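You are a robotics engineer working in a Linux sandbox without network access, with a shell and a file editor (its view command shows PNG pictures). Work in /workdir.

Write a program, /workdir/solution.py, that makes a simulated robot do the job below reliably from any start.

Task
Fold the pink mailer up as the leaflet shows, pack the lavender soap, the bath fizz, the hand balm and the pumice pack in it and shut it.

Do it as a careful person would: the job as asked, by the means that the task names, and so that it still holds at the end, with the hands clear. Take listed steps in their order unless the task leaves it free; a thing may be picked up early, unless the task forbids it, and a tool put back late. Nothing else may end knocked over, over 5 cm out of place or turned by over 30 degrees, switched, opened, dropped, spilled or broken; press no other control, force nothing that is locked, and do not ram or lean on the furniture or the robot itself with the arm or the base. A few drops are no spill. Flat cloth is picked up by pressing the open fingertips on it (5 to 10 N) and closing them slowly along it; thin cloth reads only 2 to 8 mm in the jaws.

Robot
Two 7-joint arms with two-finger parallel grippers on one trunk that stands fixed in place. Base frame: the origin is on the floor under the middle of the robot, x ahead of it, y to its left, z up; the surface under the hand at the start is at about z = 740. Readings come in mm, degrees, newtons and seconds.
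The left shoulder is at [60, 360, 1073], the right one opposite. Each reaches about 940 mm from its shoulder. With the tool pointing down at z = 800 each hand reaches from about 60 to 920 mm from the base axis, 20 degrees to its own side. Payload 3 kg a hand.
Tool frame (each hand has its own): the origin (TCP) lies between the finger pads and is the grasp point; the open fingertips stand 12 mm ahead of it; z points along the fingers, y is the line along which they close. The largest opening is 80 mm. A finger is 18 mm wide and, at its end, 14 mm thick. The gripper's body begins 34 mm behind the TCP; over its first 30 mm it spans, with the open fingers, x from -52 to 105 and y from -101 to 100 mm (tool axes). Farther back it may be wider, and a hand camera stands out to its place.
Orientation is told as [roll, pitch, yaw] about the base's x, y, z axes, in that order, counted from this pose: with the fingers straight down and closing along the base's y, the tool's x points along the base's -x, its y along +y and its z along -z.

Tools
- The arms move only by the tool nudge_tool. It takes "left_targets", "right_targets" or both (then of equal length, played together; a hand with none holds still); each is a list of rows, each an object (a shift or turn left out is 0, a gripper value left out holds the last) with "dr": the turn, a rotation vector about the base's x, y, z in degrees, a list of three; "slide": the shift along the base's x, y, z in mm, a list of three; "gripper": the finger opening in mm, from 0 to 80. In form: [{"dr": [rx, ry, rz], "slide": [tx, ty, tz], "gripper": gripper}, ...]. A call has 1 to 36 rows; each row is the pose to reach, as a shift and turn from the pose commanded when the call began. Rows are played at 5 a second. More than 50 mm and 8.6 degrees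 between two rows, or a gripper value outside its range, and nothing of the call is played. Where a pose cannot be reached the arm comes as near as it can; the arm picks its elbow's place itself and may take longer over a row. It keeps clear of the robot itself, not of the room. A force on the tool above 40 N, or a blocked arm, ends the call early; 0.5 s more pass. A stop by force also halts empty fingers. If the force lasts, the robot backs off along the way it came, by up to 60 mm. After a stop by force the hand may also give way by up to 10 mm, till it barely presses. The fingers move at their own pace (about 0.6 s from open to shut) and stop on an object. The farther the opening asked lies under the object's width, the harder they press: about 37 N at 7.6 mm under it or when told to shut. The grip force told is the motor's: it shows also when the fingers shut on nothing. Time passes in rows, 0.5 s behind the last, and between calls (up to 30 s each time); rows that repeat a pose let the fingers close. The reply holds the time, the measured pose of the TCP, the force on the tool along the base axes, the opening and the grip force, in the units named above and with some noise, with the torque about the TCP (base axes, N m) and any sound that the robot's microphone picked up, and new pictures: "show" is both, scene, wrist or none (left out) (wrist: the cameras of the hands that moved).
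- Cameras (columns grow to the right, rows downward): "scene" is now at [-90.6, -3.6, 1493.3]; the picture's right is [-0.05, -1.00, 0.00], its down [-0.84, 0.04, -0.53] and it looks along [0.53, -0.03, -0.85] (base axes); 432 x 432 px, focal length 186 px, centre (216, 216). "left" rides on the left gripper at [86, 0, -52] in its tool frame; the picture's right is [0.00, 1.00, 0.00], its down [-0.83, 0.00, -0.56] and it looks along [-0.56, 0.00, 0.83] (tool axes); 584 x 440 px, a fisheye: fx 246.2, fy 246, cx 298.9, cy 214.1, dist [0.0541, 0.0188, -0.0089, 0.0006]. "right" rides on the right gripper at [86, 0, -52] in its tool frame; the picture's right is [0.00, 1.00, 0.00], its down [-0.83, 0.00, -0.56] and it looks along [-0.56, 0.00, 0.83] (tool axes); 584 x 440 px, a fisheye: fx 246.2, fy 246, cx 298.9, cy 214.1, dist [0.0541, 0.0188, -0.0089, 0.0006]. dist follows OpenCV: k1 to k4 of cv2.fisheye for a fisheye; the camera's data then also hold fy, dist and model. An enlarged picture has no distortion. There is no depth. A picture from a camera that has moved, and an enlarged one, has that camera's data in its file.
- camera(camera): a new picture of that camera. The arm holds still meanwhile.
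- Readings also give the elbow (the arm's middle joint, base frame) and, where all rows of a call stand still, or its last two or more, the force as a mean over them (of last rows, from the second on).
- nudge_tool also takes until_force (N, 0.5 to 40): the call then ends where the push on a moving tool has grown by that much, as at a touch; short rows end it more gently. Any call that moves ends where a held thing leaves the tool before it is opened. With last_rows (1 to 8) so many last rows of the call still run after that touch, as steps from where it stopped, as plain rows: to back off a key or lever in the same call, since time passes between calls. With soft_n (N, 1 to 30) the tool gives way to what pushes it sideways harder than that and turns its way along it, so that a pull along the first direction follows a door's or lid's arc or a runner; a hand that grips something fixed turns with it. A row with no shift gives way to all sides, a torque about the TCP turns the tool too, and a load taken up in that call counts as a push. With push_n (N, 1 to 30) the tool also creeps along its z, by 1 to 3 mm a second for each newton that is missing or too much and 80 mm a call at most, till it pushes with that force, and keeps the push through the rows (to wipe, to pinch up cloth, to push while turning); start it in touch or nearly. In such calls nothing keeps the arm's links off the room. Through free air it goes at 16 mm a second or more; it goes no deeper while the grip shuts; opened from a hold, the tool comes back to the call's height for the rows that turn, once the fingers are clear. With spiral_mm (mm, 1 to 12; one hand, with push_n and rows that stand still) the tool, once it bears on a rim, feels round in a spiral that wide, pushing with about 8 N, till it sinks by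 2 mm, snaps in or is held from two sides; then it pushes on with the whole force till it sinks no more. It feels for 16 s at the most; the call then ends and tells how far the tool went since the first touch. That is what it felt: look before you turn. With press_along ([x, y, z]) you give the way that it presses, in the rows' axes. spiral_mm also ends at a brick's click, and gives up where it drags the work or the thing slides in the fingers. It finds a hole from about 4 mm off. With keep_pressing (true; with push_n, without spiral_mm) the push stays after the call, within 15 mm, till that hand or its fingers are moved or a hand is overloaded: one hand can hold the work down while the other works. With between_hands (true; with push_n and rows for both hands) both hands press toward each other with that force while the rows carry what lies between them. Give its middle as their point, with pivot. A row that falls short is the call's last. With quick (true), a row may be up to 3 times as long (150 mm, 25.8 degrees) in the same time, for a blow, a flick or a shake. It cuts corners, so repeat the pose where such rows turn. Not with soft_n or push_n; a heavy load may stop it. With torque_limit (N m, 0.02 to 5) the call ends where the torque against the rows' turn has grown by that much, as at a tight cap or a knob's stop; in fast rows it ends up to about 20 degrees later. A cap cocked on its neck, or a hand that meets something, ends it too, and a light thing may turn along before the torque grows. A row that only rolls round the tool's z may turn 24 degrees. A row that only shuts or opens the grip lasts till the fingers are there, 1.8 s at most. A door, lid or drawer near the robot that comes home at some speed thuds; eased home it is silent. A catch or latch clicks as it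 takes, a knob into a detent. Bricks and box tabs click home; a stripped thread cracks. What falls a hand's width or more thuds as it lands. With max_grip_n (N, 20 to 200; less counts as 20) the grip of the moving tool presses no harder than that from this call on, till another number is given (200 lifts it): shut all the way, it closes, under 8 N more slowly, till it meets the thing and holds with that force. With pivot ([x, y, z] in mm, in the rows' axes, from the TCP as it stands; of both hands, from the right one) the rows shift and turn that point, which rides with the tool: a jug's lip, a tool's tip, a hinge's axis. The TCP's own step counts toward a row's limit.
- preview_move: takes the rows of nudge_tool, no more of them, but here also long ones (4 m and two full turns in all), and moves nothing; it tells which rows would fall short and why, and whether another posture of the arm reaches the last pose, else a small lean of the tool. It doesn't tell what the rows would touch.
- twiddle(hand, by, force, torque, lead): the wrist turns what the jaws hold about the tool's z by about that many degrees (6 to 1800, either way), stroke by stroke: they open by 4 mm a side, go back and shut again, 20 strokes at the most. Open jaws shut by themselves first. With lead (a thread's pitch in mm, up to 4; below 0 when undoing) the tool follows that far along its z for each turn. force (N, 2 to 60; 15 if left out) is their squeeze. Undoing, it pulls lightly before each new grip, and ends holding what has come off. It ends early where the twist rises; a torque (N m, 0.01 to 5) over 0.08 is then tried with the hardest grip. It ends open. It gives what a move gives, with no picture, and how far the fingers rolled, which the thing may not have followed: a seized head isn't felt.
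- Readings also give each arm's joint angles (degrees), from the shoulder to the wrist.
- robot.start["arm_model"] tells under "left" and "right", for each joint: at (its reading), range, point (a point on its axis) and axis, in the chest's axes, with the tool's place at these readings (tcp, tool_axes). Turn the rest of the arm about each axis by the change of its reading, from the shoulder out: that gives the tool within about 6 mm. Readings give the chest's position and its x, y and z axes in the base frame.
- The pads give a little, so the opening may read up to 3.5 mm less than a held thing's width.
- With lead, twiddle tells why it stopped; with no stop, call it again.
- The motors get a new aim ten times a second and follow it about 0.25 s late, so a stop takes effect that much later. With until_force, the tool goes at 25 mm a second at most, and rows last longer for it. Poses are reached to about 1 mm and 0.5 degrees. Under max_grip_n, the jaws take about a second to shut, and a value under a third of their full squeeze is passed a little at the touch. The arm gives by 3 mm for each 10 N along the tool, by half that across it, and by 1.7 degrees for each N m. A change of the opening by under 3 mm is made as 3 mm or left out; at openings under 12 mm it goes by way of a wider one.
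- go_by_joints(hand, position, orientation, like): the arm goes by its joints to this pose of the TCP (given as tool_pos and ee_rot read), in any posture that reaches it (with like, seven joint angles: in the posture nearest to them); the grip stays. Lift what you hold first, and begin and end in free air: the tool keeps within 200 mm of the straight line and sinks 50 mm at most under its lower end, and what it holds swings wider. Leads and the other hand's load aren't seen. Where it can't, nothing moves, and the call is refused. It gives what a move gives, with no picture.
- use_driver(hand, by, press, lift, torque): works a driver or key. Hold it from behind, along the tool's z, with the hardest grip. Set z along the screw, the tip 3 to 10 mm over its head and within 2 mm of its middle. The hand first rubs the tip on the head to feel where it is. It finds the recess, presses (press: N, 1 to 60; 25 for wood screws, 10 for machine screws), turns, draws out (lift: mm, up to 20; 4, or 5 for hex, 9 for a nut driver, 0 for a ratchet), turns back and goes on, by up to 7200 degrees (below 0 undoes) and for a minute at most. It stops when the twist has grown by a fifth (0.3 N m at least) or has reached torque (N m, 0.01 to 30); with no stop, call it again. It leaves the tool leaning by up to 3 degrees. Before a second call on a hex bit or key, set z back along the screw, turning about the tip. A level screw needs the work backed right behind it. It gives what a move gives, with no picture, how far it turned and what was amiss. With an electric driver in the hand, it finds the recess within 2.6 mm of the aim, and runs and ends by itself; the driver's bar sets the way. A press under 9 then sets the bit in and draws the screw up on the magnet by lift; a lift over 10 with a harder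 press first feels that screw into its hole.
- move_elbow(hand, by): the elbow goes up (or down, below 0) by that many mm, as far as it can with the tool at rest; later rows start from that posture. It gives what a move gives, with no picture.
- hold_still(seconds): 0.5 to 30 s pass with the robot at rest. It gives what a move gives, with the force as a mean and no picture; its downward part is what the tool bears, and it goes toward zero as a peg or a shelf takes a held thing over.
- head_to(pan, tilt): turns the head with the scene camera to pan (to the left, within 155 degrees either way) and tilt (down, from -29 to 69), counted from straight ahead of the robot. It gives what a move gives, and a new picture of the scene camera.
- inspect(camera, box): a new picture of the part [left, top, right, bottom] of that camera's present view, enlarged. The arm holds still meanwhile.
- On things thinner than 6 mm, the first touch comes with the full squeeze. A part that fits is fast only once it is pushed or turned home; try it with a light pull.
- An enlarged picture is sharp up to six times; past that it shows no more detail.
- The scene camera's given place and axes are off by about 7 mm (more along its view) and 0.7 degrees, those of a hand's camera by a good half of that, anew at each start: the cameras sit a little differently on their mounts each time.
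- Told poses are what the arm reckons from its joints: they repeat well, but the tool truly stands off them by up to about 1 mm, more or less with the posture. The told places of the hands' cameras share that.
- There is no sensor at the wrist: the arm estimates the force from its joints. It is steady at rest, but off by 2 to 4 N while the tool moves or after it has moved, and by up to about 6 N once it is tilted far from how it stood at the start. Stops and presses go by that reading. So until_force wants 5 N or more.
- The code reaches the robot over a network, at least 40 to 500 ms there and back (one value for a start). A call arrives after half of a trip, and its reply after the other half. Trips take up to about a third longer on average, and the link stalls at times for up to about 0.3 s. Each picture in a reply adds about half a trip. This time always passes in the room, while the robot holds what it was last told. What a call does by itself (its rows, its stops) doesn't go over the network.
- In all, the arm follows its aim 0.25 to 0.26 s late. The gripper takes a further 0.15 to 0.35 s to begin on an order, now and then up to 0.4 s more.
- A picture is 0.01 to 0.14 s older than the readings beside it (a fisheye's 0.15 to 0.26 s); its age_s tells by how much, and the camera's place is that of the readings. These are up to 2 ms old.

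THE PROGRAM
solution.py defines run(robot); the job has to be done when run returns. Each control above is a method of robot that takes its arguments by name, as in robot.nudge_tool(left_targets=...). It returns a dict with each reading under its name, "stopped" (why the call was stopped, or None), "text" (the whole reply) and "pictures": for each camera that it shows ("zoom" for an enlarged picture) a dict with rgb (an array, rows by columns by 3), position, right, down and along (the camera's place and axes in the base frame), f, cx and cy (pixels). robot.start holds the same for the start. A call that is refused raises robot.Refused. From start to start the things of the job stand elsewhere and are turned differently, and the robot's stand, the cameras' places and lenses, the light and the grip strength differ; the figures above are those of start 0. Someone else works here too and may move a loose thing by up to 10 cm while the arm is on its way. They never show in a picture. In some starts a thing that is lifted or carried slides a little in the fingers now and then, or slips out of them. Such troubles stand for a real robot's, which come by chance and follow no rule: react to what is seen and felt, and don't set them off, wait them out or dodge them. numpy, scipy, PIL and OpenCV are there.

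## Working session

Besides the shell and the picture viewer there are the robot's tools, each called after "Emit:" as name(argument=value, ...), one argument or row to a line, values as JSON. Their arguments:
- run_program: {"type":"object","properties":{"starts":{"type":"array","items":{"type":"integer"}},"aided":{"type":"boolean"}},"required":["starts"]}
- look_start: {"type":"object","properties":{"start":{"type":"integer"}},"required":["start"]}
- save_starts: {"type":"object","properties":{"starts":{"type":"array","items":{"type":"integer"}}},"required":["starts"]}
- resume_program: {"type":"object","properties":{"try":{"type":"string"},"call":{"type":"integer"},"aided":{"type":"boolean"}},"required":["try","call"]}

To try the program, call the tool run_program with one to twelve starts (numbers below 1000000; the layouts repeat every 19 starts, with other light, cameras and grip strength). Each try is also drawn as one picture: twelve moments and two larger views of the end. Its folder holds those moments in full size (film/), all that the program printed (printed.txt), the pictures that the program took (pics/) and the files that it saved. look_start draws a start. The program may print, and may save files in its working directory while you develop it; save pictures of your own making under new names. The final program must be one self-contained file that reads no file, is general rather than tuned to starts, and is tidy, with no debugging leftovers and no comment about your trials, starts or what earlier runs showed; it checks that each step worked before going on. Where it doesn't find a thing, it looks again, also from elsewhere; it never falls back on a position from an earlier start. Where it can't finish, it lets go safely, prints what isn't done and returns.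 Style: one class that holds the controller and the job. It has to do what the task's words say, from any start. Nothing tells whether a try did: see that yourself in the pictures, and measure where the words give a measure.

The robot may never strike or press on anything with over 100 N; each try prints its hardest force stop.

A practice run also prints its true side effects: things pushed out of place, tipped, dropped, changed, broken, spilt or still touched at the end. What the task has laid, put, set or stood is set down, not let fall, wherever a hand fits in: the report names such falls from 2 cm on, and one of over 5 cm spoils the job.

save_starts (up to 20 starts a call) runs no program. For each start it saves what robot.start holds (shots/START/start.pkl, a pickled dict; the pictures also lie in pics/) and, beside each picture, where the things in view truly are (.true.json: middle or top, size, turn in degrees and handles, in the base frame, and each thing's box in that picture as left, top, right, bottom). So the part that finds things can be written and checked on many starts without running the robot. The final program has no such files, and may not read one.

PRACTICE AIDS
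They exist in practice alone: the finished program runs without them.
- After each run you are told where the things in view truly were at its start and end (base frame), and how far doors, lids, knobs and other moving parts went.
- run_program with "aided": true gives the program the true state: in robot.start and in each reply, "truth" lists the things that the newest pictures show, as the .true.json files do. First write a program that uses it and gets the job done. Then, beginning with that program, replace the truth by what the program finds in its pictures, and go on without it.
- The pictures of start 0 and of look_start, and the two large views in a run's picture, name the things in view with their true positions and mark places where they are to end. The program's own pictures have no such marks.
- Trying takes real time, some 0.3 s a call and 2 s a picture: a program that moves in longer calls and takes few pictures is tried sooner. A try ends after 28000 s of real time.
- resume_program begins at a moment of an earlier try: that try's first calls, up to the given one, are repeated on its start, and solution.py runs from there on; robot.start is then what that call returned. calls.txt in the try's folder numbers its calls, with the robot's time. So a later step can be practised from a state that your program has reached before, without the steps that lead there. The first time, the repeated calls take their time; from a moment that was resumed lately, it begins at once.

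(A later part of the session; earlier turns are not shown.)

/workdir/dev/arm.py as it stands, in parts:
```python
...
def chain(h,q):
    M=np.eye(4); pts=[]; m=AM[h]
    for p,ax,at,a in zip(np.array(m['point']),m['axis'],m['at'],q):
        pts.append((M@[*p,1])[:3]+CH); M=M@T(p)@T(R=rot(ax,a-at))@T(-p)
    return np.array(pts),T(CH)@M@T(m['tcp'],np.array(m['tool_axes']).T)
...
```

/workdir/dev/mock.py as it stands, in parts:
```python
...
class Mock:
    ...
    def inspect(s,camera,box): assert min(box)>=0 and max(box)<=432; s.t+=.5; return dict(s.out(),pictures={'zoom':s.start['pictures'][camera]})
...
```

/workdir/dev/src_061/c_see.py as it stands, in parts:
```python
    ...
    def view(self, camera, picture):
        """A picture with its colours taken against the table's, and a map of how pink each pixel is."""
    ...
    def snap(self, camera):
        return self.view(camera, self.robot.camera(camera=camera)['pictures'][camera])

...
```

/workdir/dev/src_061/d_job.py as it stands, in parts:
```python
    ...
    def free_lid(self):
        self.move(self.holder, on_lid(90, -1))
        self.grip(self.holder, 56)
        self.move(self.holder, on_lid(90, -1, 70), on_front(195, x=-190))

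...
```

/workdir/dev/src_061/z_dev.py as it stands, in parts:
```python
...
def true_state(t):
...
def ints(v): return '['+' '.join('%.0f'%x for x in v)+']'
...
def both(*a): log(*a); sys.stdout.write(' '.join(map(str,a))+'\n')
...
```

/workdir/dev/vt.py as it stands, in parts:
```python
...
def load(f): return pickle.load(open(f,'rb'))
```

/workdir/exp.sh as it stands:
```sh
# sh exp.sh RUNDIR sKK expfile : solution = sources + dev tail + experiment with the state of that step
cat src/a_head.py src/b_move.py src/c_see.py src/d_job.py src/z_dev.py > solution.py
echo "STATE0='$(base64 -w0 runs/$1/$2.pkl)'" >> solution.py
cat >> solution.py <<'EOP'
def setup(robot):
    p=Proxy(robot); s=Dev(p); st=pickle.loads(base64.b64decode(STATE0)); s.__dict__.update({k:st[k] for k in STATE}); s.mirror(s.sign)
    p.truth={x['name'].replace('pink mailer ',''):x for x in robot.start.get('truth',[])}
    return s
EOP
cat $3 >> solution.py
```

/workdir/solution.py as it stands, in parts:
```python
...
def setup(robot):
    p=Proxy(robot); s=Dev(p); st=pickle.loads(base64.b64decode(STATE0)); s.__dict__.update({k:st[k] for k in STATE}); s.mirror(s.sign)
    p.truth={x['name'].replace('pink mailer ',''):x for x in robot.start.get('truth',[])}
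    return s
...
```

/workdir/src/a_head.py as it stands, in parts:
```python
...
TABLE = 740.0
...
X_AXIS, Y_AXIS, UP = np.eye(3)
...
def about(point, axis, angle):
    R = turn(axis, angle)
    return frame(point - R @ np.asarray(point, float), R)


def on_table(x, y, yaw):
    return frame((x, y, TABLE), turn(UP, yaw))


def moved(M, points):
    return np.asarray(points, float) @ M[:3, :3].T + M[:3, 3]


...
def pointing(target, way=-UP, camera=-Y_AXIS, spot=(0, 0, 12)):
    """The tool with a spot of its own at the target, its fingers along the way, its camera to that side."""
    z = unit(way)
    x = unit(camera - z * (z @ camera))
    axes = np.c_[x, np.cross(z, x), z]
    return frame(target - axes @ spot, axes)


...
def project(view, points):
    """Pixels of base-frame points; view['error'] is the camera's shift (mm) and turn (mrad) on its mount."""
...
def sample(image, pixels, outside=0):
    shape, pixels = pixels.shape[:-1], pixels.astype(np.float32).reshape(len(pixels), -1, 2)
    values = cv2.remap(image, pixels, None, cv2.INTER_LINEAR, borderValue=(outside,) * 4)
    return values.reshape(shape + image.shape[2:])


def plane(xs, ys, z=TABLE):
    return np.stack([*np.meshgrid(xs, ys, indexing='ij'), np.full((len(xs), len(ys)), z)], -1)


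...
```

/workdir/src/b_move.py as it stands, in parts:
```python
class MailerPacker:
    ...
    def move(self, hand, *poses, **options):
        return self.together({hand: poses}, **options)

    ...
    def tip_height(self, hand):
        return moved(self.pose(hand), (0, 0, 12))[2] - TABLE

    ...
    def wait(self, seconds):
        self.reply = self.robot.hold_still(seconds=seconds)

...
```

```bash
cd /workdir; python3 -c "
from PIL import Image
for n in ('top','rect','sheet','a'): print(n,Image.open('pics/%s.png'%n).size)"; ls runs/00[1-6]*/pics | head -60
```

```text
top (1680, 1760)
rect (1440, 1200)
sheet (1200, 1200)
a (1920, 1584)
runs/002_start1/pics:
000_left.json
000_left.png
000_right.json
000_right.png
000_scene.json
000_scene.png

runs/003_start0/pics:
000_left.json
000_left.png
000_right.json
000_right.png
000_scene.json
000_scene.png
001_zoom.json
001_zoom.png
002_zoom.json
002_zoom.png
003_zoom.json
003_zoom.png
004_zoom.json
004_zoom.png
005_zoom.json
005_zoom.png
006_zoom.json
006_zoom.png
007_zoom.json
007_zoom.png
008_left.json
008_left.png
008_scene.json
008_scene.png
009_zoom.json
009_zoom.png
010_zoom.json
010_zoom.png
011_zoom.json
011_zoom.png
012_zoom.json
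012_zoom.png
013_zoom.json
013_zoom.png

runs/004_start11/pics:
000_left.json
000_left.png
000_right.json
000_right.png
000_scene.json
000_scene.png
003_left.json
003_left.png
004_zoom.json
004_zoom.png
007_left.json
007_left.png
008_zoom.json
008_zoom.png
010_left.json
```

View /workdir/pics/top_s.png

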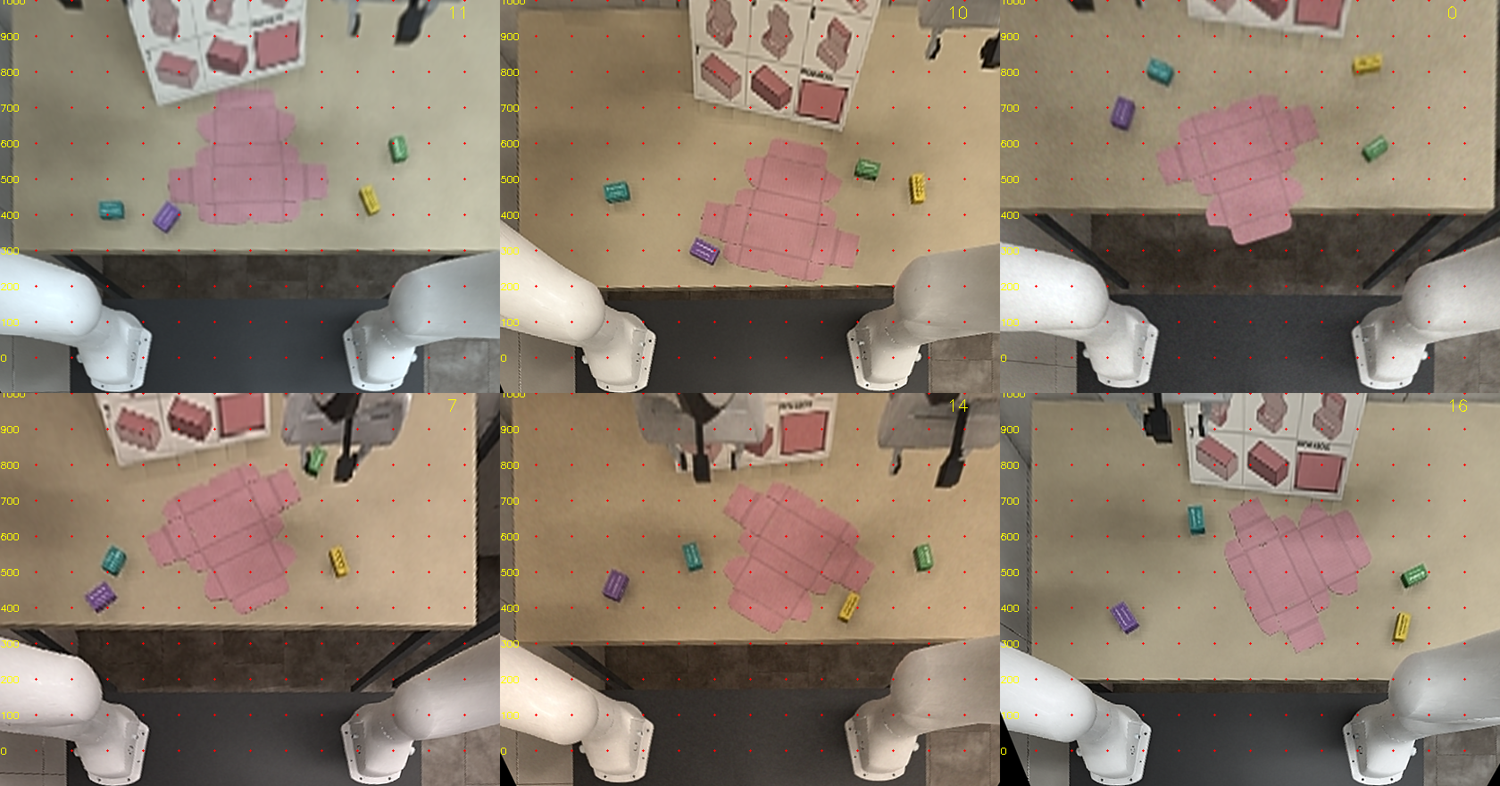

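```bash
cd /workdir; cat > dev/e1.py <<'EOF'
def run(robot):
    s=setup(robot); s.place=np.array([474,0,-89.]); hand=s.worker
    def astride(x, z, gap=0, tilt=0): return about((x,0,z+47),Y_AXIS,-tilt)@pointing((x, -10, z)), gap
    s.move(hand, astride(93, 22, 50), astride(95, 75, 50), pointing((100, -25, 110)), pointing((200, -25, 200)))
    s.free_lid(); hand=s.holder
    out=[]
    for tip,pt,cam in (((-190,0,20),(-222,0,2),-X_AXIS),((-45,0,16),(-92,0,2),-X_AXIS)):
        s.move(hand,(pointing((tip[0],0,100),camera=cam),80),pointing(tip,camera=cam)); s.wait(.5)
        v=s.snap(hand); tp,_=true_state(s.robot.truth); M=on_table(*tp); c=project(v,moved(M,[pt]))[0]
        z=s.view(hand,s.robot.inspect(camera=hand,box=[int(c[0]-100),int(c[1]-75),int(c[0]+100),int(c[1]+75)])['pictures']['zoom'])
        g=moved(M,plane(pt[0]+np.arange(-15,15,.1),np.arange(-45,45,.1),2.8)); im=sample(z['rgb'],project(z,g)); out.append(im)
        s.move(hand,pointing((tip[0],0,100),camera=cam))
    cv2.imwrite('slot.png',np.vstack(out)[...,::-1])
EOF
sh exp.sh 061_start5 s05 dev/e1.py
```

```text
(no output)
```

Emit:
resume_program(
  try="061_start5",
  call=153,
  aided=true,
)

```text
start 5: the program ran to its end; ended at 264 s after 14 calls; force stops 0; side effects: none; picture: runs/065_start5/film.png
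truly, at the start (base frame, mm): pink mailer middle [631.0, 36.0, 741.0], turned 66.0 degrees; lavender soap middle [552.0, 272.0, 749.0], turned -159.0 degrees; pink mailer inside top [627.0, 38.0, 743.0], turned 66.0 degrees; bath fizz middle [444.0, 354.0, 749.0], turned -60.0 degrees; hand balm middle [511.0, -295.0, 749.0], turned 135.0 degrees; pumice pack middle [424.0, -102.0, 749.0], turned 116.0 degrees; pink mailer left inner wall middle [552.0, -138.0, 741.0], turned to -0.0 degrees (shut 90.0, open 0.0); pink mailer right lid wing middle [530.0, 201.0, 741.0], turned to 0.0 degrees (shut 90.0, open 0.0); pink mailer left wall top middle [565.0, -109.0, 741.0], turned to -0.0 degrees (shut 90.0, open 0.0); pink mailer left outer wall middle [579.0, -80.0, 741.0], turned to -0.0 degrees (shut 90.0, open 0.0); pink mailer left back ear middle [511.0, -38.0, 741.0], turned to 0.0 degrees (shut 90.0, open 0.0); pink mailer tuck flap middle [417.0, 133.0, 741.0], turned to -0.0 degrees (shut 90.0, open 0.0); pink mailer right back ear middle [607.0, 176.0, 741.0], turned to 0.0 degrees (shut 90.0, open 0.0); pink mailer lid middle [486.0, 102.0, 741.0], turned to -0.0 degrees (shut 90.0, open 0.0); pink mailer left front ear middle [655.0, -103.0, 741.0], turned to -0.0 degrees (shut 90.0, open 0.0); pink mailer left lid wing middle [441.0, 3.0, 741.0], turned to 0.0 degrees (shut 90.0, open 0.0)
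truly, at the end (base frame, mm): pink mailer middle [422.0, -66.0, 772.0], turned -91.0 degrees; lavender soap middle [616.0, 470.0, 749.0], turned -180.0 degrees; bath fizz middle [517.0, 470.0, 749.0], turned 0.0 degrees; hand balm middle [516.0, -470.0, 749.0], turned -180.0 degrees; pumice pack middle [611.0, -470.0, 749.0], turned -180.0 degrees; pink mailer left front ear middle [395.0, 51.0, 828.0], turned to -1.2 degrees (shut 90.0, open 0.0); pink mailer left outer wall middle [425.0, 61.0, 773.0], turned to 1.0 degrees (shut 90.0, open 0.0); pink mailer left wall top middle [426.0, 93.0, 774.0], turned to 1.1 degrees (shut 90.0, open 0.0); pink mailer left back ear middle [494.0, 50.0, 743.0], turned to -0.9 degrees (shut 90.0, open 0.0); pink mailer left inner wall middle [428.0, 125.0, 775.0], turned to 1.2 degrees (shut 90.0, open 0.0); pink mailer right inner wall middle [462.0, -185.0, 830.0], turned to 31.6 degrees (shut 90.0, open 0.0); pink mailer front wall middle [393.0, -66.0, 829.0], turned to 79.4 degrees (shut 90.0, open 0.0); pink mailer right wall top middle [447.0, -203.0, 810.0], turned to 50.1 degrees (shut 90.0, open 0.0); pink mailer right front ear middle [411.0, -164.0, 818.0], turned to 83.8 degrees (shut 90.0, open 0.0); pink mailer left lid wing middle [574.0, 38.0, 743.0], turned to -1.1 degrees (shut 90.0, open 0.0); pink mailer back wall middle [493.0, -68.0, 743.0], turned to 39.7 degrees (shut 90.0, open 0.0)
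truly, parts that move: pink mailer left inner wall turns from 90 (shut) to 0 (open) degrees: -0 at the start, -0 to 1.3 on the way, 1.2 at the end; pink mailer right lid wing turns from 90 (shut) to 0 (open) degrees: 0 at the start, -1.3 to 0 on the way, -1.3 at the end; pink mailer left wall top turns from 90 (shut) to 0 (open) degrees: -0 at the start, -0 to 1.2 on the way, 1.1 at the end; pink mailer left outer wall turns from 90 (shut) to 0 (open) degrees: -0 at the start, -0 to 1.3 on the way, 1 at the end; pink mailer left back ear turns from 90 (shut) to 0 (open) degrees: 0 at the start, -1.2 to 0 on the way, -0.9 at the end; pink mailer tuck flap turns from 90 (shut) to 0 (open) degrees: -0 at the start, -0 to 0.9 on the way, 0.9 at the end; pink mailer right back ear turns from 90 (shut) to 0 (open) degrees: 0 at the start, 0 to 89.5 on the way, 82.8 at the end; pink mailer lid turns from 90 (shut) to 0 (open) degrees: -0 at the start, -5.3 to 2.1 on the way, -5.3 at the end
```

View /workdir/runs/065_start5/slot.png

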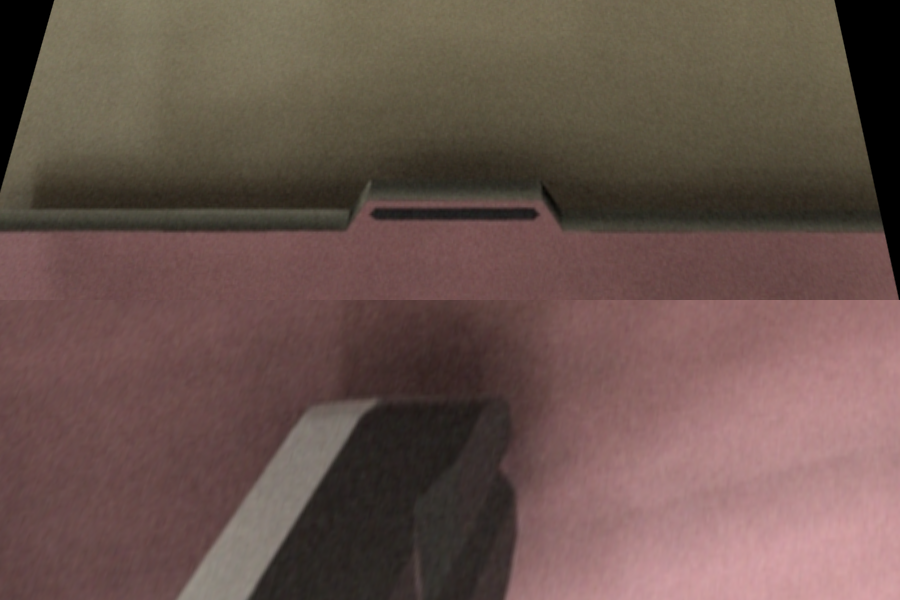

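```bash
cd /workdir; cat > dev/e1.py <<'EOF'
def run(robot):
    s=setup(robot); s.place=np.array([474,0,-89.]); hand=s.worker
    def astride(x, z, gap=0, tilt=0): return about((x,0,z+47),Y_AXIS,-tilt)@pointing((x, -10, z)), gap
    s.move(hand, astride(93, 22, 50), astride(95, 75, 50), pointing((100, -25, 110)), pointing((250, -25, 250)))
    s.free_lid(); hand=s.holder
    out=[]
    for tip,pt in (((-80,-8,75),(-92,0,2)),):
        s.move(hand,(pointing((-150,-60,190)),80),pointing((tip[0],-10,130)),pointing(tip)); s.wait(.5)
        v=s.snap(hand); tp,_=true_state(s.robot.truth); M=on_table(*tp); c=project(v,moved(M,[pt]))[0]
        z=s.view(hand,s.robot.inspect(camera=hand,box=[int(c[0]-50),int(c[1]-38),int(c[0]+50),int(c[1]+38)])['pictures']['zoom'])
        g=moved(M,plane(pt[0]+np.arange(-15,15,.1),np.arange(-30,30,.1),TABLE*0+2.8)); im=sample(z['rgb'],project(z,g)); out.append(im)
        out.append(cv2.resize(z['rgb'],(600,450)))
    cv2.imwrite('slot.png',np.vstack(out)[...,::-1])
EOF
sh exp.sh 061_start5 s05 dev/e1.py
```

```text
(no output)
```

Emit:
resume_program(
  try="061_start5",
  call=153,
  aided=true,
)

```text
start 5: the program ran to its end; ended at 261 s after 8 calls; force stops 0; side effects: none; picture: runs/066_start5/film.png
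truly, at the start (base frame, mm): pink mailer middle [631.0, 36.0, 741.0], turned 66.0 degrees; lavender soap middle [552.0, 272.0, 749.0], turned -159.0 degrees; pink mailer inside top [627.0, 38.0, 743.0], turned 66.0 degrees; bath fizz middle [444.0, 354.0, 749.0], turned -60.0 degrees; hand balm middle [511.0, -295.0, 749.0], turned 135.0 degrees; pumice pack middle [424.0, -102.0, 749.0], turned 116.0 degrees; pink mailer left inner wall middle [552.0, -138.0, 741.0], turned to -0.0 degrees (shut 90.0, open 0.0); pink mailer right lid wing middle [530.0, 201.0, 741.0], turned to 0.0 degrees (shut 90.0, open 0.0); pink mailer left wall top middle [565.0, -109.0, 741.0], turned to -0.0 degrees (shut 90.0, open 0.0); pink mailer left outer wall middle [579.0, -80.0, 741.0], turned to -0.0 degrees (shut 90.0, open 0.0); pink mailer left back ear middle [511.0, -38.0, 741.0], turned to 0.0 degrees (shut 90.0, open 0.0); pink mailer tuck flap middle [417.0, 133.0, 741.0], turned to -0.0 degrees (shut 90.0, open 0.0); pink mailer right back ear middle [607.0, 176.0, 741.0], turned to 0.0 degrees (shut 90.0, open 0.0); pink mailer lid middle [486.0, 102.0, 741.0], turned to -0.0 degrees (shut 90.0, open 0.0); pink mailer left front ear middle [655.0, -103.0, 741.0], turned to -0.0 degrees (shut 90.0, open 0.0); pink mailer left lid wing middle [441.0, 3.0, 741.0], turned to 0.0 degrees (shut 90.0, open 0.0)
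truly, at the end (base frame, mm): pink mailer middle [475.0, 1.0, 741.0], turned -89.0 degrees; lavender soap middle [616.0, 470.0, 749.0], turned -180.0 degrees; pink mailer inside top [479.0, 1.0, 743.0], turned -89.0 degrees; bath fizz middle [517.0, 470.0, 749.0], turned 0.0 degrees; hand balm middle [516.0, -470.0, 749.0], turned -180.0 degrees; pumice pack middle [611.0, -470.0, 749.0], turned -180.0 degrees; pink mailer left front ear middle [417.0, 117.0, 769.0], turned to -1.0 degrees (shut 90.0, open 0.0); pink mailer left lid wing middle [543.0, 111.0, 848.0], turned to 0.4 degrees (shut 90.0, open 0.0); pink mailer left back ear middle [528.0, 120.0, 769.0], turned to -1.2 degrees (shut 90.0, open 0.0); pink mailer left outer wall middle [471.0, 128.0, 742.0], turned to 0.6 degrees (shut 90.0, open 0.0); pink mailer front wall middle [420.0, -1.0, 770.0], turned to 84.2 degrees (shut 90.0, open 0.0); pink mailer lid middle [546.0, 3.0, 848.0], turned to -3.4 degrees (shut 90.0, open 0.0); pink mailer back wall middle [531.0, 2.0, 770.0], turned to 80.9 degrees (shut 90.0, open 0.0); pink mailer left wall top middle [471.0, 161.0, 742.0], turned to 1.2 degrees (shut 90.0, open 0.0); pink mailer left inner wall middle [470.0, 192.0, 744.0], turned to 1.3 degrees (shut 90.0, open 0.0); pink mailer tuck flap middle [562.0, 3.0, 921.0], turned to 0.9 degrees (shut 90.0, open 0.0)
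truly, parts that move: pink mailer left inner wall turns from 90 (shut) to 0 (open) degrees: -0 at the start, -0 to 1.3 on the way, 1.3 at the end; pink mailer right lid wing turns from 90 (shut) to 0 (open) degrees: 0 at the start, -1.3 to 0 on the way, -1.3 at the end; pink mailer left wall top turns from 90 (shut) to 0 (open) degrees: -0 at the start, -0 to 1.2 on the way, 1.2 at the end; pink mailer left outer wall turns from 90 (shut) to 0 (open) degrees: -0 at the start, -0 to 0.6 on the way, 0.6 at the end; pink mailer left back ear turns from 90 (shut) to 0 (open) degrees: 0 at the start, -1.2 to 0 on the way, -1.2 at the end; pink mailer tuck flap turns from 90 (shut) to 0 (open) degrees: -0 at the start, -0 to 0.9 on the way, 0.9 at the end; pink mailer right back ear turns from 90 (shut) to 0 (open) degrees: 0 at the start, 0 to 89.5 on the way, 89.5 at the end; pink mailer lid turns from 90 (shut) to 0 (open) degrees: -0 at the start, -3.4 to 2.1 on the way, -3.4 at the end
```

View /workdir/runs/066_start5/slot.png

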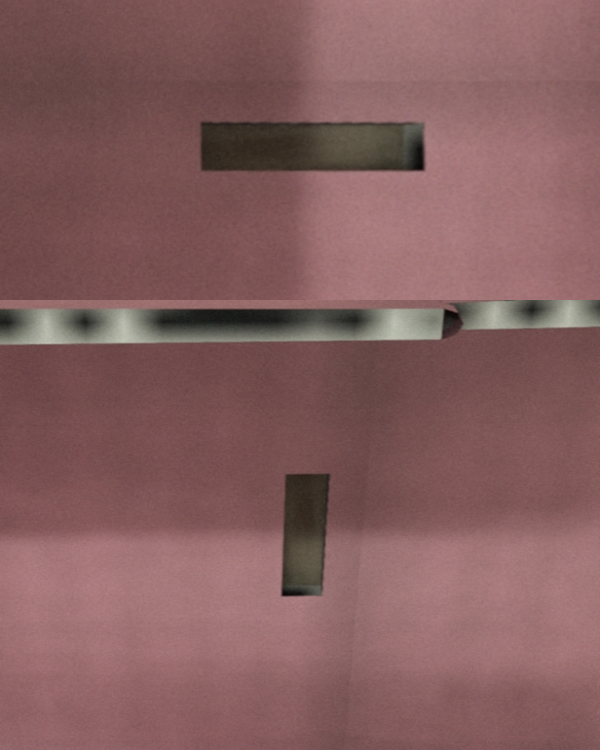

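```bash
cd /workdir; cat > dev/e1.py <<'EOF'
def run(robot):
    s=setup(robot); s.place=np.array([474,0,-89.]); hand=s.worker
    def astride(x, z, gap=0, tilt=0): return about((x,0,z+47),Y_AXIS,-tilt)@pointing((x, -10, z)), gap
    def show(tag):
        _,f=true_state(s.robot.truth); e=s.end
        both(tag,'z%.1f'%s.tip_height(hand),'F',ints(s.reply[hand+'_wrist_force']),'w%.1f'%s.reply[hand+'_width'],'out %.1f top %.1f in %.1f sum %.1f'%(f['outer'+e],f['top'+e],f['inner'+e],f['outer'+e]+f['top'+e]+f['inner'+e]),s.clicks)
    s.move(hand, astride(93, 15, 26), astride(93, 15.5, 10), astride(94, 16.5), *[astride(95, 17.5)] * 2, step=3, max_grip_n=200); show('pinch')
    for z in (10,7,5):
        s.move(hand, *[astride(95, z)] * 2, step=2.5); show('pinched press %d'%z)
    s.move(hand, *[astride(95, 5, 16)] * 3); show('open')
    for z in (12,9,7,5):
        s.move(hand, *[astride(95, z,16)] * 2, step=2.5); show('press %d'%z)
    s.move(hand, *[astride(95, 5, 0)] * 4,max_grip_n=20); show('soft pinch')
    s.move(hand, *[astride(95, 5, 16)] * 3); show('open')
    s.move(hand, *[astride(95, 6,16)] * 2, step=2.5); show('press')
EOF
sh exp.sh 061_start5 s05 dev/e1.py
```

```text
(no output)
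```

Emit:
resume_program(
  try="061_start5",
  call=153,
  aided=true,
)

```text
start 5: the program ran to its end; ended at 266 s after 12 calls; force stops 0; side effects: gift box lid is still touched; gift box flap is still touched; gift box left dust is still touched; gift box right roll is still touched; picture: runs/067_start5/film.png
truly, at the start (base frame, mm): pink mailer middle [631.0, 36.0, 741.0], turned 66.0 degrees; lavender soap middle [552.0, 272.0, 749.0], turned -159.0 degrees; pink mailer inside top [627.0, 38.0, 743.0], turned 66.0 degrees; bath fizz middle [444.0, 354.0, 749.0], turned -60.0 degrees; hand balm middle [511.0, -295.0, 749.0], turned 135.0 degrees; pumice pack middle [424.0, -102.0, 749.0], turned 116.0 degrees; pink mailer left inner wall middle [552.0, -138.0, 741.0], turned to -0.0 degrees (shut 90.0, open 0.0); pink mailer right lid wing middle [530.0, 201.0, 741.0], turned to 0.0 degrees (shut 90.0, open 0.0); pink mailer left wall top middle [565.0, -109.0, 741.0], turned to -0.0 degrees (shut 90.0, open 0.0); pink mailer left outer wall middle [579.0, -80.0, 741.0], turned to -0.0 degrees (shut 90.0, open 0.0); pink mailer left back ear middle [511.0, -38.0, 741.0], turned to 0.0 degrees (shut 90.0, open 0.0); pink mailer tuck flap middle [417.0, 133.0, 741.0], turned to -0.0 degrees (shut 90.0, open 0.0); pink mailer right back ear middle [607.0, 176.0, 741.0], turned to 0.0 degrees (shut 90.0, open 0.0); pink mailer lid middle [486.0, 102.0, 741.0], turned to -0.0 degrees (shut 90.0, open 0.0); pink mailer left front ear middle [655.0, -103.0, 741.0], turned to -0.0 degrees (shut 90.0, open 0.0); pink mailer left lid wing middle [441.0, 3.0, 741.0], turned to 0.0 degrees (shut 90.0, open 0.0)
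truly, at the end (base frame, mm): pink mailer middle [475.0, 1.0, 741.0], turned -89.0 degrees; lavender soap middle [616.0, 470.0, 749.0], turned -180.0 degrees; pink mailer inside top [479.0, 1.0, 743.0], turned -89.0 degrees; bath fizz middle [517.0, 470.0, 749.0], turned 0.0 degrees; hand balm middle [516.0, -470.0, 749.0], turned -180.0 degrees; pumice pack middle [611.0, -470.0, 749.0], turned -180.0 degrees; pink mailer right inner wall middle [476.0, -90.0, 771.0], turned to 88.5 degrees (shut 90.0, open 0.0); pink mailer right outer wall middle [477.0, -97.0, 771.0], turned to 90.1 degrees (shut 90.0, open 0.0); pink mailer right front ear middle [447.0, -95.0, 770.0], turned to 89.6 degrees (shut 90.0, open 0.0); pink mailer right wall top middle [477.0, -94.0, 799.0], turned to 90.8 degrees (shut 90.0, open 0.0); pink mailer right back ear middle [505.0, -94.0, 769.0], turned to 89.6 degrees (shut 90.0, open 0.0); pink mailer left lid wing middle [520.0, 110.0, 850.0], turned to 0.3 degrees (shut 90.0, open 0.0); pink mailer tuck flap middle [516.0, 2.0, 924.0], turned to 0.9 degrees (shut 90.0, open 0.0); pink mailer lid middle [522.0, 2.0, 849.0], turned to 2.7 degrees (shut 90.0, open 0.0); pink mailer front wall middle [423.0, 0.0, 770.0], turned to 88.4 degrees (shut 90.0, open 0.0); pink mailer back wall middle [526.0, 2.0, 771.0], turned to 91.3 degrees (shut 90.0, open 0.0)
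truly, parts that move: pink mailer left inner wall turns from 90 (shut) to 0 (open) degrees: -0 at the start, -0 to -0 on the way, -0 at the end; pink mailer right lid wing turns from 90 (shut) to 0 (open) degrees: 0 at the start, -1.3 to 0 on the way, -1.3 at the end; pink mailer left wall top turns from 90 (shut) to 0 (open) degrees: -0 at the start, -0 to -0 on the way, -0 at the end; pink mailer left outer wall turns from 90 (shut) to 0 (open) degrees: -0 at the start, -0 to -0 on the way, -0 at the end; pink mailer left back ear turns from 90 (shut) to 0 (open) degrees: 0 at the start, 0 to 0 on the way, 0 at the end; pink mailer tuck flap turns from 90 (shut) to 0 (open) degrees: -0 at the start, -0 to 0.9 on the way, 0.9 at the end; pink mailer right back ear turns from 90 (shut) to 0 (open) degrees: 0 at the start, 0 to 90 on the way, 89.6 at the end; pink mailer lid turns from 90 (shut) to 0 (open) degrees: -0 at the start, -0 to 2.7 on the way, 2.7 at the end
pinch z17.5 F [1 3 -0] w9.2 out 90.0 top 71.1 in 109.0 sum 270.1 0
pinched press 10 z17.4 F [-5 -2 23] w9.2 out 90.1 top 71.4 in 108.8 sum 270.3 0
pinched press 7 z17.3 F [-6 -1 28] w9.2 out 90.1 top 72.0 in 108.2 sum 270.3 0
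pinched press 5 z17.1 F [-8 -2 32] w9.2 out 90.0 top 74.0 in 106.3 sum 270.3 0
open z17.1 F [0 0 0] w16.2 out 89.7 top 75.0 in 104.1 sum 268.8 0
press 12 z14.8 F [1 2 7] w16.2 out 89.5 top 90.8 in 88.5 sum 268.8 1
press 9 z14.8 F [-1 0 15] w16.2 out 89.5 top 90.8 in 88.5 sum 268.8 1
press 7 z14.7 F [-2 -0 20] w16.2 out 89.9 top 90.8 in 88.5 sum 269.2 1
press 5 z14.7 F [-3 -2 26] w16.2 out 90.4 top 90.8 in 88.5 sum 269.7 1
soft pinch z14.7 F [-3 -5 27] w9.5 out 89.8 top 91.9 in 88.6 sum 270.3 1
open z14.8 F [0 -0 -0] w16.4 out 89.5 top 90.8 in 88.5 sum 268.8 1
press z14.8 F [-2 -0 21] w16.4 out 90.1 top 90.8 in 88.5 sum 269.4 1
```

```bash
cd /workdir; cat > dev/e1.py <<'EOF'
def run(robot):
    s=setup(robot); s.place=np.array([474,0,-89.]); hand=s.worker
    def astride(x, z, gap=0, tilt=0): return about((x,0,z+47),Y_AXIS,-tilt)@pointing((x, -10, z)), gap
    def show(tag):
        _,f=true_state(s.robot.truth); e=s.end
        both(tag,'z%.1f'%s.tip_height(hand),'F',ints(s.reply[hand+'_wrist_force']),'w%.1f g%.0f'%(s.reply[hand+'_width'],s.reply[hand+'_gripper_force']),'out %.1f top %.1f in %.1f sum %.1f'%(f['outer'+e],f['top'+e],f['inner'+e],f['outer'+e]+f['top'+e]+f['inner'+e]),s.clicks)
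    s.move(hand, astride(93, 15, 26), astride(93, 15.5, 10), astride(94, 16.5), *[astride(95, 17.5)] * 2, step=3, max_grip_n=200); show('pinch')
    s.move(hand, *[astride(95, 17.5)] * 2, step=2.5,max_grip_n=20); show('eased')
    for z in (12,10,8,6):
        s.move(hand, *[astride(95, z)] * 2, step=2.5); show('pinched press %d'%z)
    s.move(hand, *[astride(95, 6, 16)] * 3); show('open')
    for z in (9,):
        s.move(hand, *[astride(95, z,16)] * 2, step=2.5); show('press %d'%z)
EOF
sh exp.sh 061_start5 s05 dev/e1.py
```

```text
(no output)
```

Emit:
resume_program(
  try="061_start5",
  call=153,
  aided=true,
)

```text
start 5: the program ran to its end; ended at 260 s after 8 calls; force stops 0; side effects: gift box lid is still touched; gift box flap is still touched; gift box left dust is still touched; gift box right roll is still touched; picture: runs/068_start5/film.png
truly, at the start (base frame, mm): pink mailer middle [631.0, 36.0, 741.0], turned 66.0 degrees; lavender soap middle [552.0, 272.0, 749.0], turned -159.0 degrees; pink mailer inside top [627.0, 38.0, 743.0], turned 66.0 degrees; bath fizz middle [444.0, 354.0, 749.0], turned -60.0 degrees; hand balm middle [511.0, -295.0, 749.0], turned 135.0 degrees; pumice pack middle [424.0, -102.0, 749.0], turned 116.0 degrees; pink mailer left inner wall middle [552.0, -138.0, 741.0], turned to -0.0 degrees (shut 90.0, open 0.0); pink mailer right lid wing middle [530.0, 201.0, 741.0], turned to 0.0 degrees (shut 90.0, open 0.0); pink mailer left wall top middle [565.0, -109.0, 741.0], turned to -0.0 degrees (shut 90.0, open 0.0); pink mailer left outer wall middle [579.0, -80.0, 741.0], turned to -0.0 degrees (shut 90.0, open 0.0); pink mailer left back ear middle [511.0, -38.0, 741.0], turned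 to 0.0 degrees (shut 90.0, open 0.0); pink mailer tuck flap middle [417.0, 133.0, 741.0], turned to -0.0 degrees (shut 90.0, open 0.0); pink mailer right back ear middle [607.0, 176.0, 741.0], turned to 0.0 degrees (shut 90.0, open 0.0); pink mailer lid middle [486.0, 102.0, 741.0], turned to -0.0 degrees (shut 90.0, open 0.0); pink mailer left front ear middle [655.0, -103.0, 741.0], turned to -0.0 degrees (shut 90.0, open 0.0); pink mailer left lid wing middle [441.0, 3.0, 741.0], turned to 0.0 degrees (shut 90.0, open 0.0)
truly, at the end (base frame, mm): pink mailer middle [474.0, 1.0, 741.0], turned -89.0 degrees; lavender soap middle [616.0, 470.0, 749.0], turned -180.0 degrees; pink mailer inside top [478.0, 1.0, 743.0], turned -89.0 degrees; bath fizz middle [517.0, 470.0, 749.0], turned 0.0 degrees; hand balm middle [516.0, -470.0, 749.0], turned -180.0 degrees; pumice pack middle [611.0, -470.0, 749.0], turned -180.0 degrees; pink mailer right inner wall middle [476.0, -90.0, 771.0], turned to 89.4 degrees (shut 90.0, open 0.0); pink mailer right outer wall middle [476.0, -98.0, 771.0], turned to 90.2 degrees (shut 90.0, open 0.0); pink mailer right front ear middle [446.0, -95.0, 770.0], turned to 89.7 degrees (shut 90.0, open 0.0); pink mailer right wall top middle [476.0, -94.0, 799.0], turned to 89.9 degrees (shut 90.0, open 0.0); pink mailer right back ear middle [504.0, -94.0, 769.0], turned to 89.7 degrees (shut 90.0, open 0.0); pink mailer left lid wing middle [519.0, 109.0, 850.0], turned to 0.3 degrees (shut 90.0, open 0.0); pink mailer tuck flap middle [516.0, 1.0, 924.0], turned to 0.9 degrees (shut 90.0, open 0.0); pink mailer lid middle [521.0, 1.0, 849.0], turned to 2.6 degrees (shut 90.0, open 0.0); pink mailer front wall middle [422.0, 0.0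, 770.0], turned to 88.4 degrees (shut 90.0, open 0.0); pink mailer back wall middle [525.0, 1.0, 771.0], turned to 91.3 degrees (shut 90.0, open 0.0)
truly, parts that move: pink mailer left inner wall turns from 90 (shut) to 0 (open) degrees: -0 at the start, -0 to -0 on the way, -0 at the end; pink mailer right lid wing turns from 90 (shut) to 0 (open) degrees: 0 at the start, -1.3 to 0 on the way, -1.3 at the end; pink mailer left wall top turns from 90 (shut) to 0 (open) degrees: -0 at the start, -0 to -0 on the way, -0 at the end; pink mailer left outer wall turns from 90 (shut) to 0 (open) degrees: -0 at the start, -0 to -0 on the way, -0 at the end; pink mailer left back ear turns from 90 (shut) to 0 (open) degrees: 0 at the start, 0 to 0 on the way, 0 at the end; pink mailer tuck flap turns from 90 (shut) to 0 (open) degrees: -0 at the start, -0 to 0.9 on the way, 0.9 at the end; pink mailer right back ear turns from 90 (shut) to 0 (open) degrees: 0 at the start, 0 to 89.7 on the way, 89.7 at the end; pink mailer lid turns from 90 (shut) to 0 (open) degrees: -0 at the start, -0 to 2.6 on the way, 2.6 at the end
pinch z17.5 F [1 3 -0] w9.2 g32 out 90.0 top 71.1 in 109.0 sum 270.1 0
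eased z17.6 F [0 1 0] w9.2 g19 out 90.0 top 71.1 in 109.0 sum 270.1 0
pinched press 12 z17.4 F [-4 0 16] w9.4 g20 out 90.0 top 71.4 in 108.7 sum 270.1 0
pinched press 10 z17.0 F [-5 -3 21] w9.4 g20 out 90.0 top 76.5 in 103.8 sum 270.3 0
pinched press 8 z15.9 F [-5 -0 22] w9.4 g20 out 90.0 top 81.6 in 98.9 sum 270.5 1
pinched press 6 z15.5 F [-4 -1 25] w9.4 g21 out 90.0 top 84.0 in 96.5 sum 270.5 1
open z15.6 F [-1 1 0] w16.4 g0 out 89.5 top 84.4 in 94.8 sum 268.7 1
press 9 z14.7 F [-2 0 17] w16.4 g0 out 90.2 top 89.9 in 89.4 sum 269.5 1
```

```bash
cd /workdir/runs; grep -B7 -A1 -m2 '!!' 061_start16/log.txt | sed 's/RuntimeError.*//' | cut -c1-250; echo; grep -B7 -A12 '!! FAILED pack' 061_start10/log.txt | cut -c1-150; grep -h "spot" 061_start*/log.txt | grep -c None; grep -h "packed" 061_start*/log.txt
```

```text
  spot bath fizz [636 137 6] true[636 137 749 -174 0]
  spot hand balm [340 -430 168] true[341 -428 749 168 0]
 19 t16 pick:704 L[-72 -434 89.7] F[-1 1 2] w64 box[1 0 0 -0]  
  spot lavender soap [368 337 33] true[367 335 749 -147 0]
 21 t17 pick:711 L[-73 -434 32.0] F[1 0 1] w64 box[1 0 0 -0]  
 22 t19 pick:712 L[-73 -434 7.0] F[1 -1 0] w64 box[1 0 0 -0]  
 23 t22 pick:713 L[-73 -433 6.9] F[0 -1 2] w0 box[1 0 0 -0]  
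!! FAILED put the gifts aside 
 24 t23 home:391 R[162 194 279.9] F[0 -0 -1] w80 box[1 0 0 -0]  
--
# f18 pack:761 ok=1 seen 0.81 n486 cpu0.2 at[478 -1 -91] err[2.2 -0.4 -0.1] fr=88/?(0.9) ba=89/?(0.0) li=-2/?(0.3)
  packed bath fizz True [34 3 12 -0 0]
== 9 pack the hand balm call 228 t=362
229 t365 pick:704 R[431 -133 90.1] F[-0 -1 0] w50 box[-0 -2 0 0]  
  spot hand balm [344 -426 168] true[341 -428 749 168 0]
231 t367 pick:711 R[428 -135 60.4] F[-0 -1 -1] w50 q3=-80 box[-0 -2 0 0]  NOTE right hand out of reach, approached as far as the arm can: row 2 (row 2: joint 4 at its end (1 is at the shoulder); short by 29.0 mm and 0.0 degrees)
    q [5 -29 -0 153 -0 55 5] [56 -5 -80 174 -34 9 21]
!! FAILED pack the hand balm 
232 t368 let_go:407 R[428 -135 60.5] F[-0 -1 -1] w66 q3=-80 box[-0 -2 0 0]  

# f19 check_side:1016 ok=1 seen 0.77 n478 cpu0.2 at[453 1 -91] err[0.6 0.4 -0.0] fr=88/?(0.9) ba=89/?(0.0) li=-2/?(0.4)
== 7 pack the lavender soap call 224 t=383
225 t385 pick:704 L[-471 158 89.9] F[-1 -1 -0] w64 box[1 -1 0 0] li=-4 
  spot lavender soap [613 471 0] true[613 470 749 0 0]
227 t386 pick:711 L[-472 147 31.8] F[-1 -3 1] w64 box[1 -1 0 0] li=-4 
228 t388 pick:712 L[-472 146 7.2] F[-1 -2 0] w64 box[1 -1 0 0] li=-4 
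229 t391 pick:713 L[-472 146 7.1] F[-1 -2 0] w0 box[1 -1 0 0] li=-4 
!! FAILED pack the lavender soap RuntimeError('the lavender soap is not between the fingers')
230 t392 home:391 R[330 -19 280.2] F[-2 -1 -0] w30 box[1 -1 0 0] li=-4 
231 t393 let_go:407 L[-472 146 7.1] F[-1 -2 0] w16 box[1 -1 0 0] li=-4 
232 t394 let_go:408 L[-472 146 61.6] F[-1 -1 -1] w16 box[1 -1 0 0] li=-4 
233 t396 let_go:409 L[-497 145 239.8] F[0 -1 0] w16 box[0 -1 0 0] li=-4 fr=89 
234 t398 home:391 L[-329 -26 279.7] F[-1 -0 -1] w16 box[0 -1 0 0]  
# f20 insist:1149 ok=1 seen 0.68 n478 cpu0.2 at[452 1 -91] err[0.3 0.4 -0.0] fr=88/?(0.9) ba=89/?(0.0) li=-2/?(0.3)
  packed lavender soap False [-382 176 9 -0 0]
238 t399 find_gifts:644 L[-329 -26 280.1] F[-2 -0 -2] w16 R[330 -19 280.2] F[-1 -1 -1] w30 box[0 -0 0 0]  
  spot lavender soap [630 383 179] true[632 381 749 -1 0]
243 t402 pick:704 L[-385 174 89.3] F[-0 -2 2] w64 box[0 -0 0 0]  
  spot lavender soap [634 383 179] true[632 381 749 -1 0]
245 t403 pick:711 L[-385 169 32.0] F[-2 -1 0] w64 box[0 -0 0 0]  
0
  packed lavender soap False [-382 176 9 -0 0]
  packed lavender soap True [-34 4 12 -0 0]
  packed bath fizz True [33 4 12 -0 0]
  packed hand balm True [-36 4 30 -0 0]
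  packed pumice pack True [33 5 30 -0 0]
  packed lavender soap True [-34 2 12 -0 0]
  packed bath fizz True [34 3 12 -0 0]
  packed hand balm False [428 -131 9 -11 0]
  packed hand balm False [428 -131 9 -11 0]
  packed hand balm False [428 -131 9 -11 0]
  packed lavender soap True [-34 4 12 0 0]
  packed bath fizz True [34 4 12 0 0]
  packed hand balm True [-35 5 30 0 0]
  packed pumice pack True [33 5 30 0 0]
```

```bash
cd /workdir; grep -ln "arm_model" dev/*.py *.py; python3 - <<'EOF'
import pickle,numpy as np
np.set_printoptions(precision=2,suppress=True,linewidth=150)
s=pickle.load(open('shots/0/start.pkl','rb')); m=s['arm_model']['right']
print(m.keys())
for k,v in m.items():
    if k=='joints':
        for j in v: print(j)
    else: print(k,v)
import json,glob
for st in range(19):
    t={}
    for f in glob.glob('shots/%d/pics/*.true.json'%st):
        d=json.load(open(f)); d=d if isinstance(d,list) else d.get('things',d)
        for x in d: t[x['name']]=x
    print(st,[(int(t[n]['centre'][0]),int(t[n]['centre'][1]),int(t[n]['yaw'])) for n in ('lavender soap','bath fizz','hand balm','pumice pack') if n in t])
EOF
```

```text
dev/arm.py
dict_keys(['at', 'range', 'point', 'axis', 'slides', 'tcp', 'tool_axes'])
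at [7.61, -4.63, 5.15, 127.28, 0.47, 57.31, 12.4]
range [[-164.0, 164.0], [-99.0, 99.0], [-164.0, 164.0], [6.0, 174.0], [-164.0, 164.0], [-33.0, 179.0], [-209.0, 119.0]]
point [[60.0, -360.0, 0.0], [60.0, -360.0, 0.0], [34.7, -363.4, 315.0], [114.9, -345.2, 321.6], [473.8, -265.0, 183.8], [473.8, -265.0, 183.8], [559.8, -246.0, 76.8]]
axis [[0.0, 0.0, 1.0], [-0.1325, 0.9912, 0.0], [-0.0801, -0.0107, 0.9967], [-0.2206, 0.9753, -0.0073], [0.8219, 0.1819, -0.5397], [-0.2163, 0.9763, -0.0004], [0.0004, -0.0003, -1.0]]
slides [False, False, False, False, False, False, False]
tcp [559.8, -246.0, -23.2]
tool_axes [[-1.0, -0.0016, -0.0004], [-0.0016, 1.0, -0.0003], [0.0004, -0.0003, -1.0]]
0 [(646, 360, -19), (756, 259, -115), (773, -296, -80), (549, -321, 126)]
1 [(377, 383, 70), (613, 408, -116), (554, -239, 6), (454, -289, 140)]
2 [(521, 231, 129), (457, 378, 69), (441, -362, -98), (623, -234, -143)]
3 [(646, 329, 72), (508, 276, 3), (452, -504, 120), (798, -175, -60)]
4 [(299, 138, -132), (472, 236, 18), (330, -294, 99), (457, -311, -98)]
5 [(552, 272, -159), (444, 354, -60), (511, -295, 135), (424, -102, 116)]
6 [(559, 363, -62), (647, 332, -91), (467, -217, -176), (583, -283, 5)]
7 [(417, 389, 127), (515, 353, -28), (515, -260, 18), (787, -199, -26)]
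8 [(390, 298, -178), (521, 315, -41), (631, -325, 176), (399, -323, 9)]
9 [(398, 348, 56), (505, 395, 9), (417, -242, -168), (494, -249, 83)]
10 [(294, 126, 62), (459, 368, 99), (460, -460, -175), (515, -324, 74)]
11 [(384, 219, 143), (403, 371, -88), (430, -338, -157), (571, -418, -167)]
12 [(500, 249, -88), (478, 389, -168), (440, -358, -151), (497, -429, -175)]
13 [(518, 279, -26), (675, 409, 59), (583, -277, 21), (576, -360, 49)]
14 [(444, 363, -24), (522, 152, 16), (381, -276, -27), (515, -481, 13)]
15 [(679, 302, 72), (484, 263, 141), (589, -96, 44), (569, -265, 128)]
16 [(367, 335, -147), (636, 137, -174), (341, -428, 168), (483, -463, -64)]
17 [(577, 303, -66), (675, 341, -29), (400, -323, 164), (597, -352, -80)]
18 [(319, 347, 176), (529, 337, -158), (563, -224, -36), (533, -314, 79)]
```

```bash
cd /workdir; cat dev/arm.py; sed -n '/^== 1/,/^== 2/p' runs/061_start18/log.txt | head -14 | cut -c1-140; sed -n '/^== 1/,/^== 2/p' runs/061_start4/log.txt | grep -A8 "spot hand balm" | tail -9 | cut -c1-140
```

```text
import pickle,numpy as np,sys
sys.path.insert(0,'dev')
from lib0 import *
ST=pickle.load(open('shots/11/start.pkl','rb')); AM=ST['arm_model']; CH=np.array(ST['chest position'])
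def chain(h,q):
    M=np.eye(4); pts=[]; m=AM[h]
    for p,ax,at,a in zip(np.array(m['point']),m['axis'],m['at'],q):
        pts.append((M@[*p,1])[:3]+CH); M=M@T(p)@T(R=rot(ax,a-at))@T(-p)
    return np.array(pts),T(CH)@M@T(m['tcp'],np.array(m['tool_axes']).T)
if __name__=='__main__':
    print(AM['right']); np.set_printoptions(precision=0,suppress=True,linewidth=160)
    for n,l,r in (('0',[28.6,12.6,21.4,130.1,-7.2,38.3,55.1],[33.5,35.5,-8.8,90.1,6.2,54.8,22.7]),('1',[-117.3,-25.7,154.8,150,57.7,12.3,-14.4],[31.9,31.9,13.6,129.4,79.2,12.8,-127.4]),('5',[-1.9,32.2,37.2,131.3,100.4,22.8,-157.3],[-43.9,57.1,49.2,142.3,-56.5,2.1,-44.7]),('18',[-47.6,-70.6,111.7,148.4,98.1,62.3,-14.4],[19.5,36.2,10.9,121.7,-16.5,23.6,43.5]),('054',[-33.3,48.2,64.6,131.8,-67.1,46.2,79.6],[-121.1,45.4,128.9,151.1,-37.1,66.5,34.5])):
        for h,q in (('left',l),('right',r)):
            p,M=chain(h,q); print(n,h,'elbow',p[3],'wrist',p[5],'j7',p[6],'tcp',M[:3,3])
== 1 put the gifts aside call 13 t=13
 14 t13 find_gifts:644 L[-273 51 279.8] F[-0 -1 -0] w80 R[386 21 280.1] F[-1 -1 -1] w80 box[0 0 0 -0]  
  spot hand balm [567 -221 145] true[563 -224 749 -36 0]
  spot pumice pack [536 -313 79] true[533 -314 749 79 0]
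  spot bath fizz [531 338 22] true[529 337 749 -158 0]
  spot lavender soap [320 349 176] true[319 347 749 176 0]
 19 t16 pick:704 R[283 163 89.3] F[-1 -1 1] w50 box[0 0 0 -0]  
  spot hand balm [565 -224 144] true[563 -224 749 -36 0]
 21 t17 pick:711 R[286 161 32.2] F[-2 -2 0] w50 box[0 0 0 -0]  
 22 t19 pick:712 R[286 161 7.0] F[-3 -1 0] w50 box[0 0 0 -0]  
 23 t21 pick:713 R[287 161 6.8] F[-3 -1 -0] w29 box[0 0 0 -0]  
 24 t22 pick:715 R[286 161 34.8] F[-1 -1 -1] w29 box[0 0 0 -0]  
 25 t24 clear_table:733 R[530 104 7.2] F[-1 -1 -0] w29 box[-0 0 0 -0]  
 26 t25 clear_table:735 R[530 105 7.0] F[-0 -0 1] w47 box[-0 0 0 -0]  
  spot hand balm [329 -291 99] true[330 -294 749 99 0]
 48 t65 pick:711 R[267 218 31.7] F[0 -0 1] w50 q3=-73 box[1 1 0 -0]  
 49 t67 pick:712 R[267 218 6.9] F[-3 0 2] w50 box[1 1 0 -0]  
 50 t69 pick:713 R[267 218 6.9] F[-3 0 2] w29 box[1 1 0 -0]  
 51 t70 pick:715 R[267 219 35.3] F[-1 -0 0] w29 q3=-74 box[1 1 0 -0]  
 52 t74 clear_table:733 R[75 497 7.5] F[-3 -0 3] w29 box[1 1 0 -0]  
 53 t75 clear_table:735 R[76 497 6.6] F[-3 0 1] w47 box[1 1 0 -0]  
 54 t76 clear_table:736 R[76 497 89.3] F[-2 -1 -0] w47 q3=-78 box[1 1 0 -0]  
 55 t78 home:391 L[-75 -311 279.7] F[-1 -1 0] w62 R[190 295 279.5] F[-3 1 -1] w47 q3=-117 box[1 1 0 -0]  
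```

```bash
cd /workdir; python3 - <<'EOF'
import sys; sys.path.insert(0,'dev')
from arm import *
for q4 in (174,170,165,160,153):
    p,M=chain('right',[0,0,0,q4,0,50,0]); print(q4,round(np.linalg.norm(p[5]-p[0])))
from scipy.spatial.transform import Rotation as R
for r in (230,260,290,320,350):
    out=[]
    for rel in (0,30,45,60,90):
        lean=np.clip((350-r)/3,0,25); ds=[]
        for h in (7,35,60,90,130):
            z=R.from_euler('yz',[lean,rel],degrees=True).apply([0,0,1]); c=np.array([r,0,740+h-1073])+219*z
            t=-c-z*(-c@z); w=c+88*t/np.linalg.norm(t); ds.append(np.linalg.norm(w))
        out.append((rel,round(ds[0]),round(min(ds))))
    print(r,out)
EOF
```

```text
174 213
170 235
165 264
160 292
153 331
230 [(0, 259, 243), (30, 251, 233), (45, 240, 221), (60, 227, 205), (90, 196, 161)]
260 [(0, 287, 273), (30, 278, 263), (45, 268, 250), (60, 254, 233), (90, 220, 189)]
290 [(0, 296, 282), (30, 289, 273), (45, 279, 263), (60, 267, 249), (90, 239, 212)]
320 [(0, 288, 272), (30, 283, 267), (45, 279, 261), (60, 273, 254), (90, 258, 235)]
350 [(0, 283, 262), (30, 283, 262), (45, 283, 262), (60, 283, 262), (90, 283, 262)]
```

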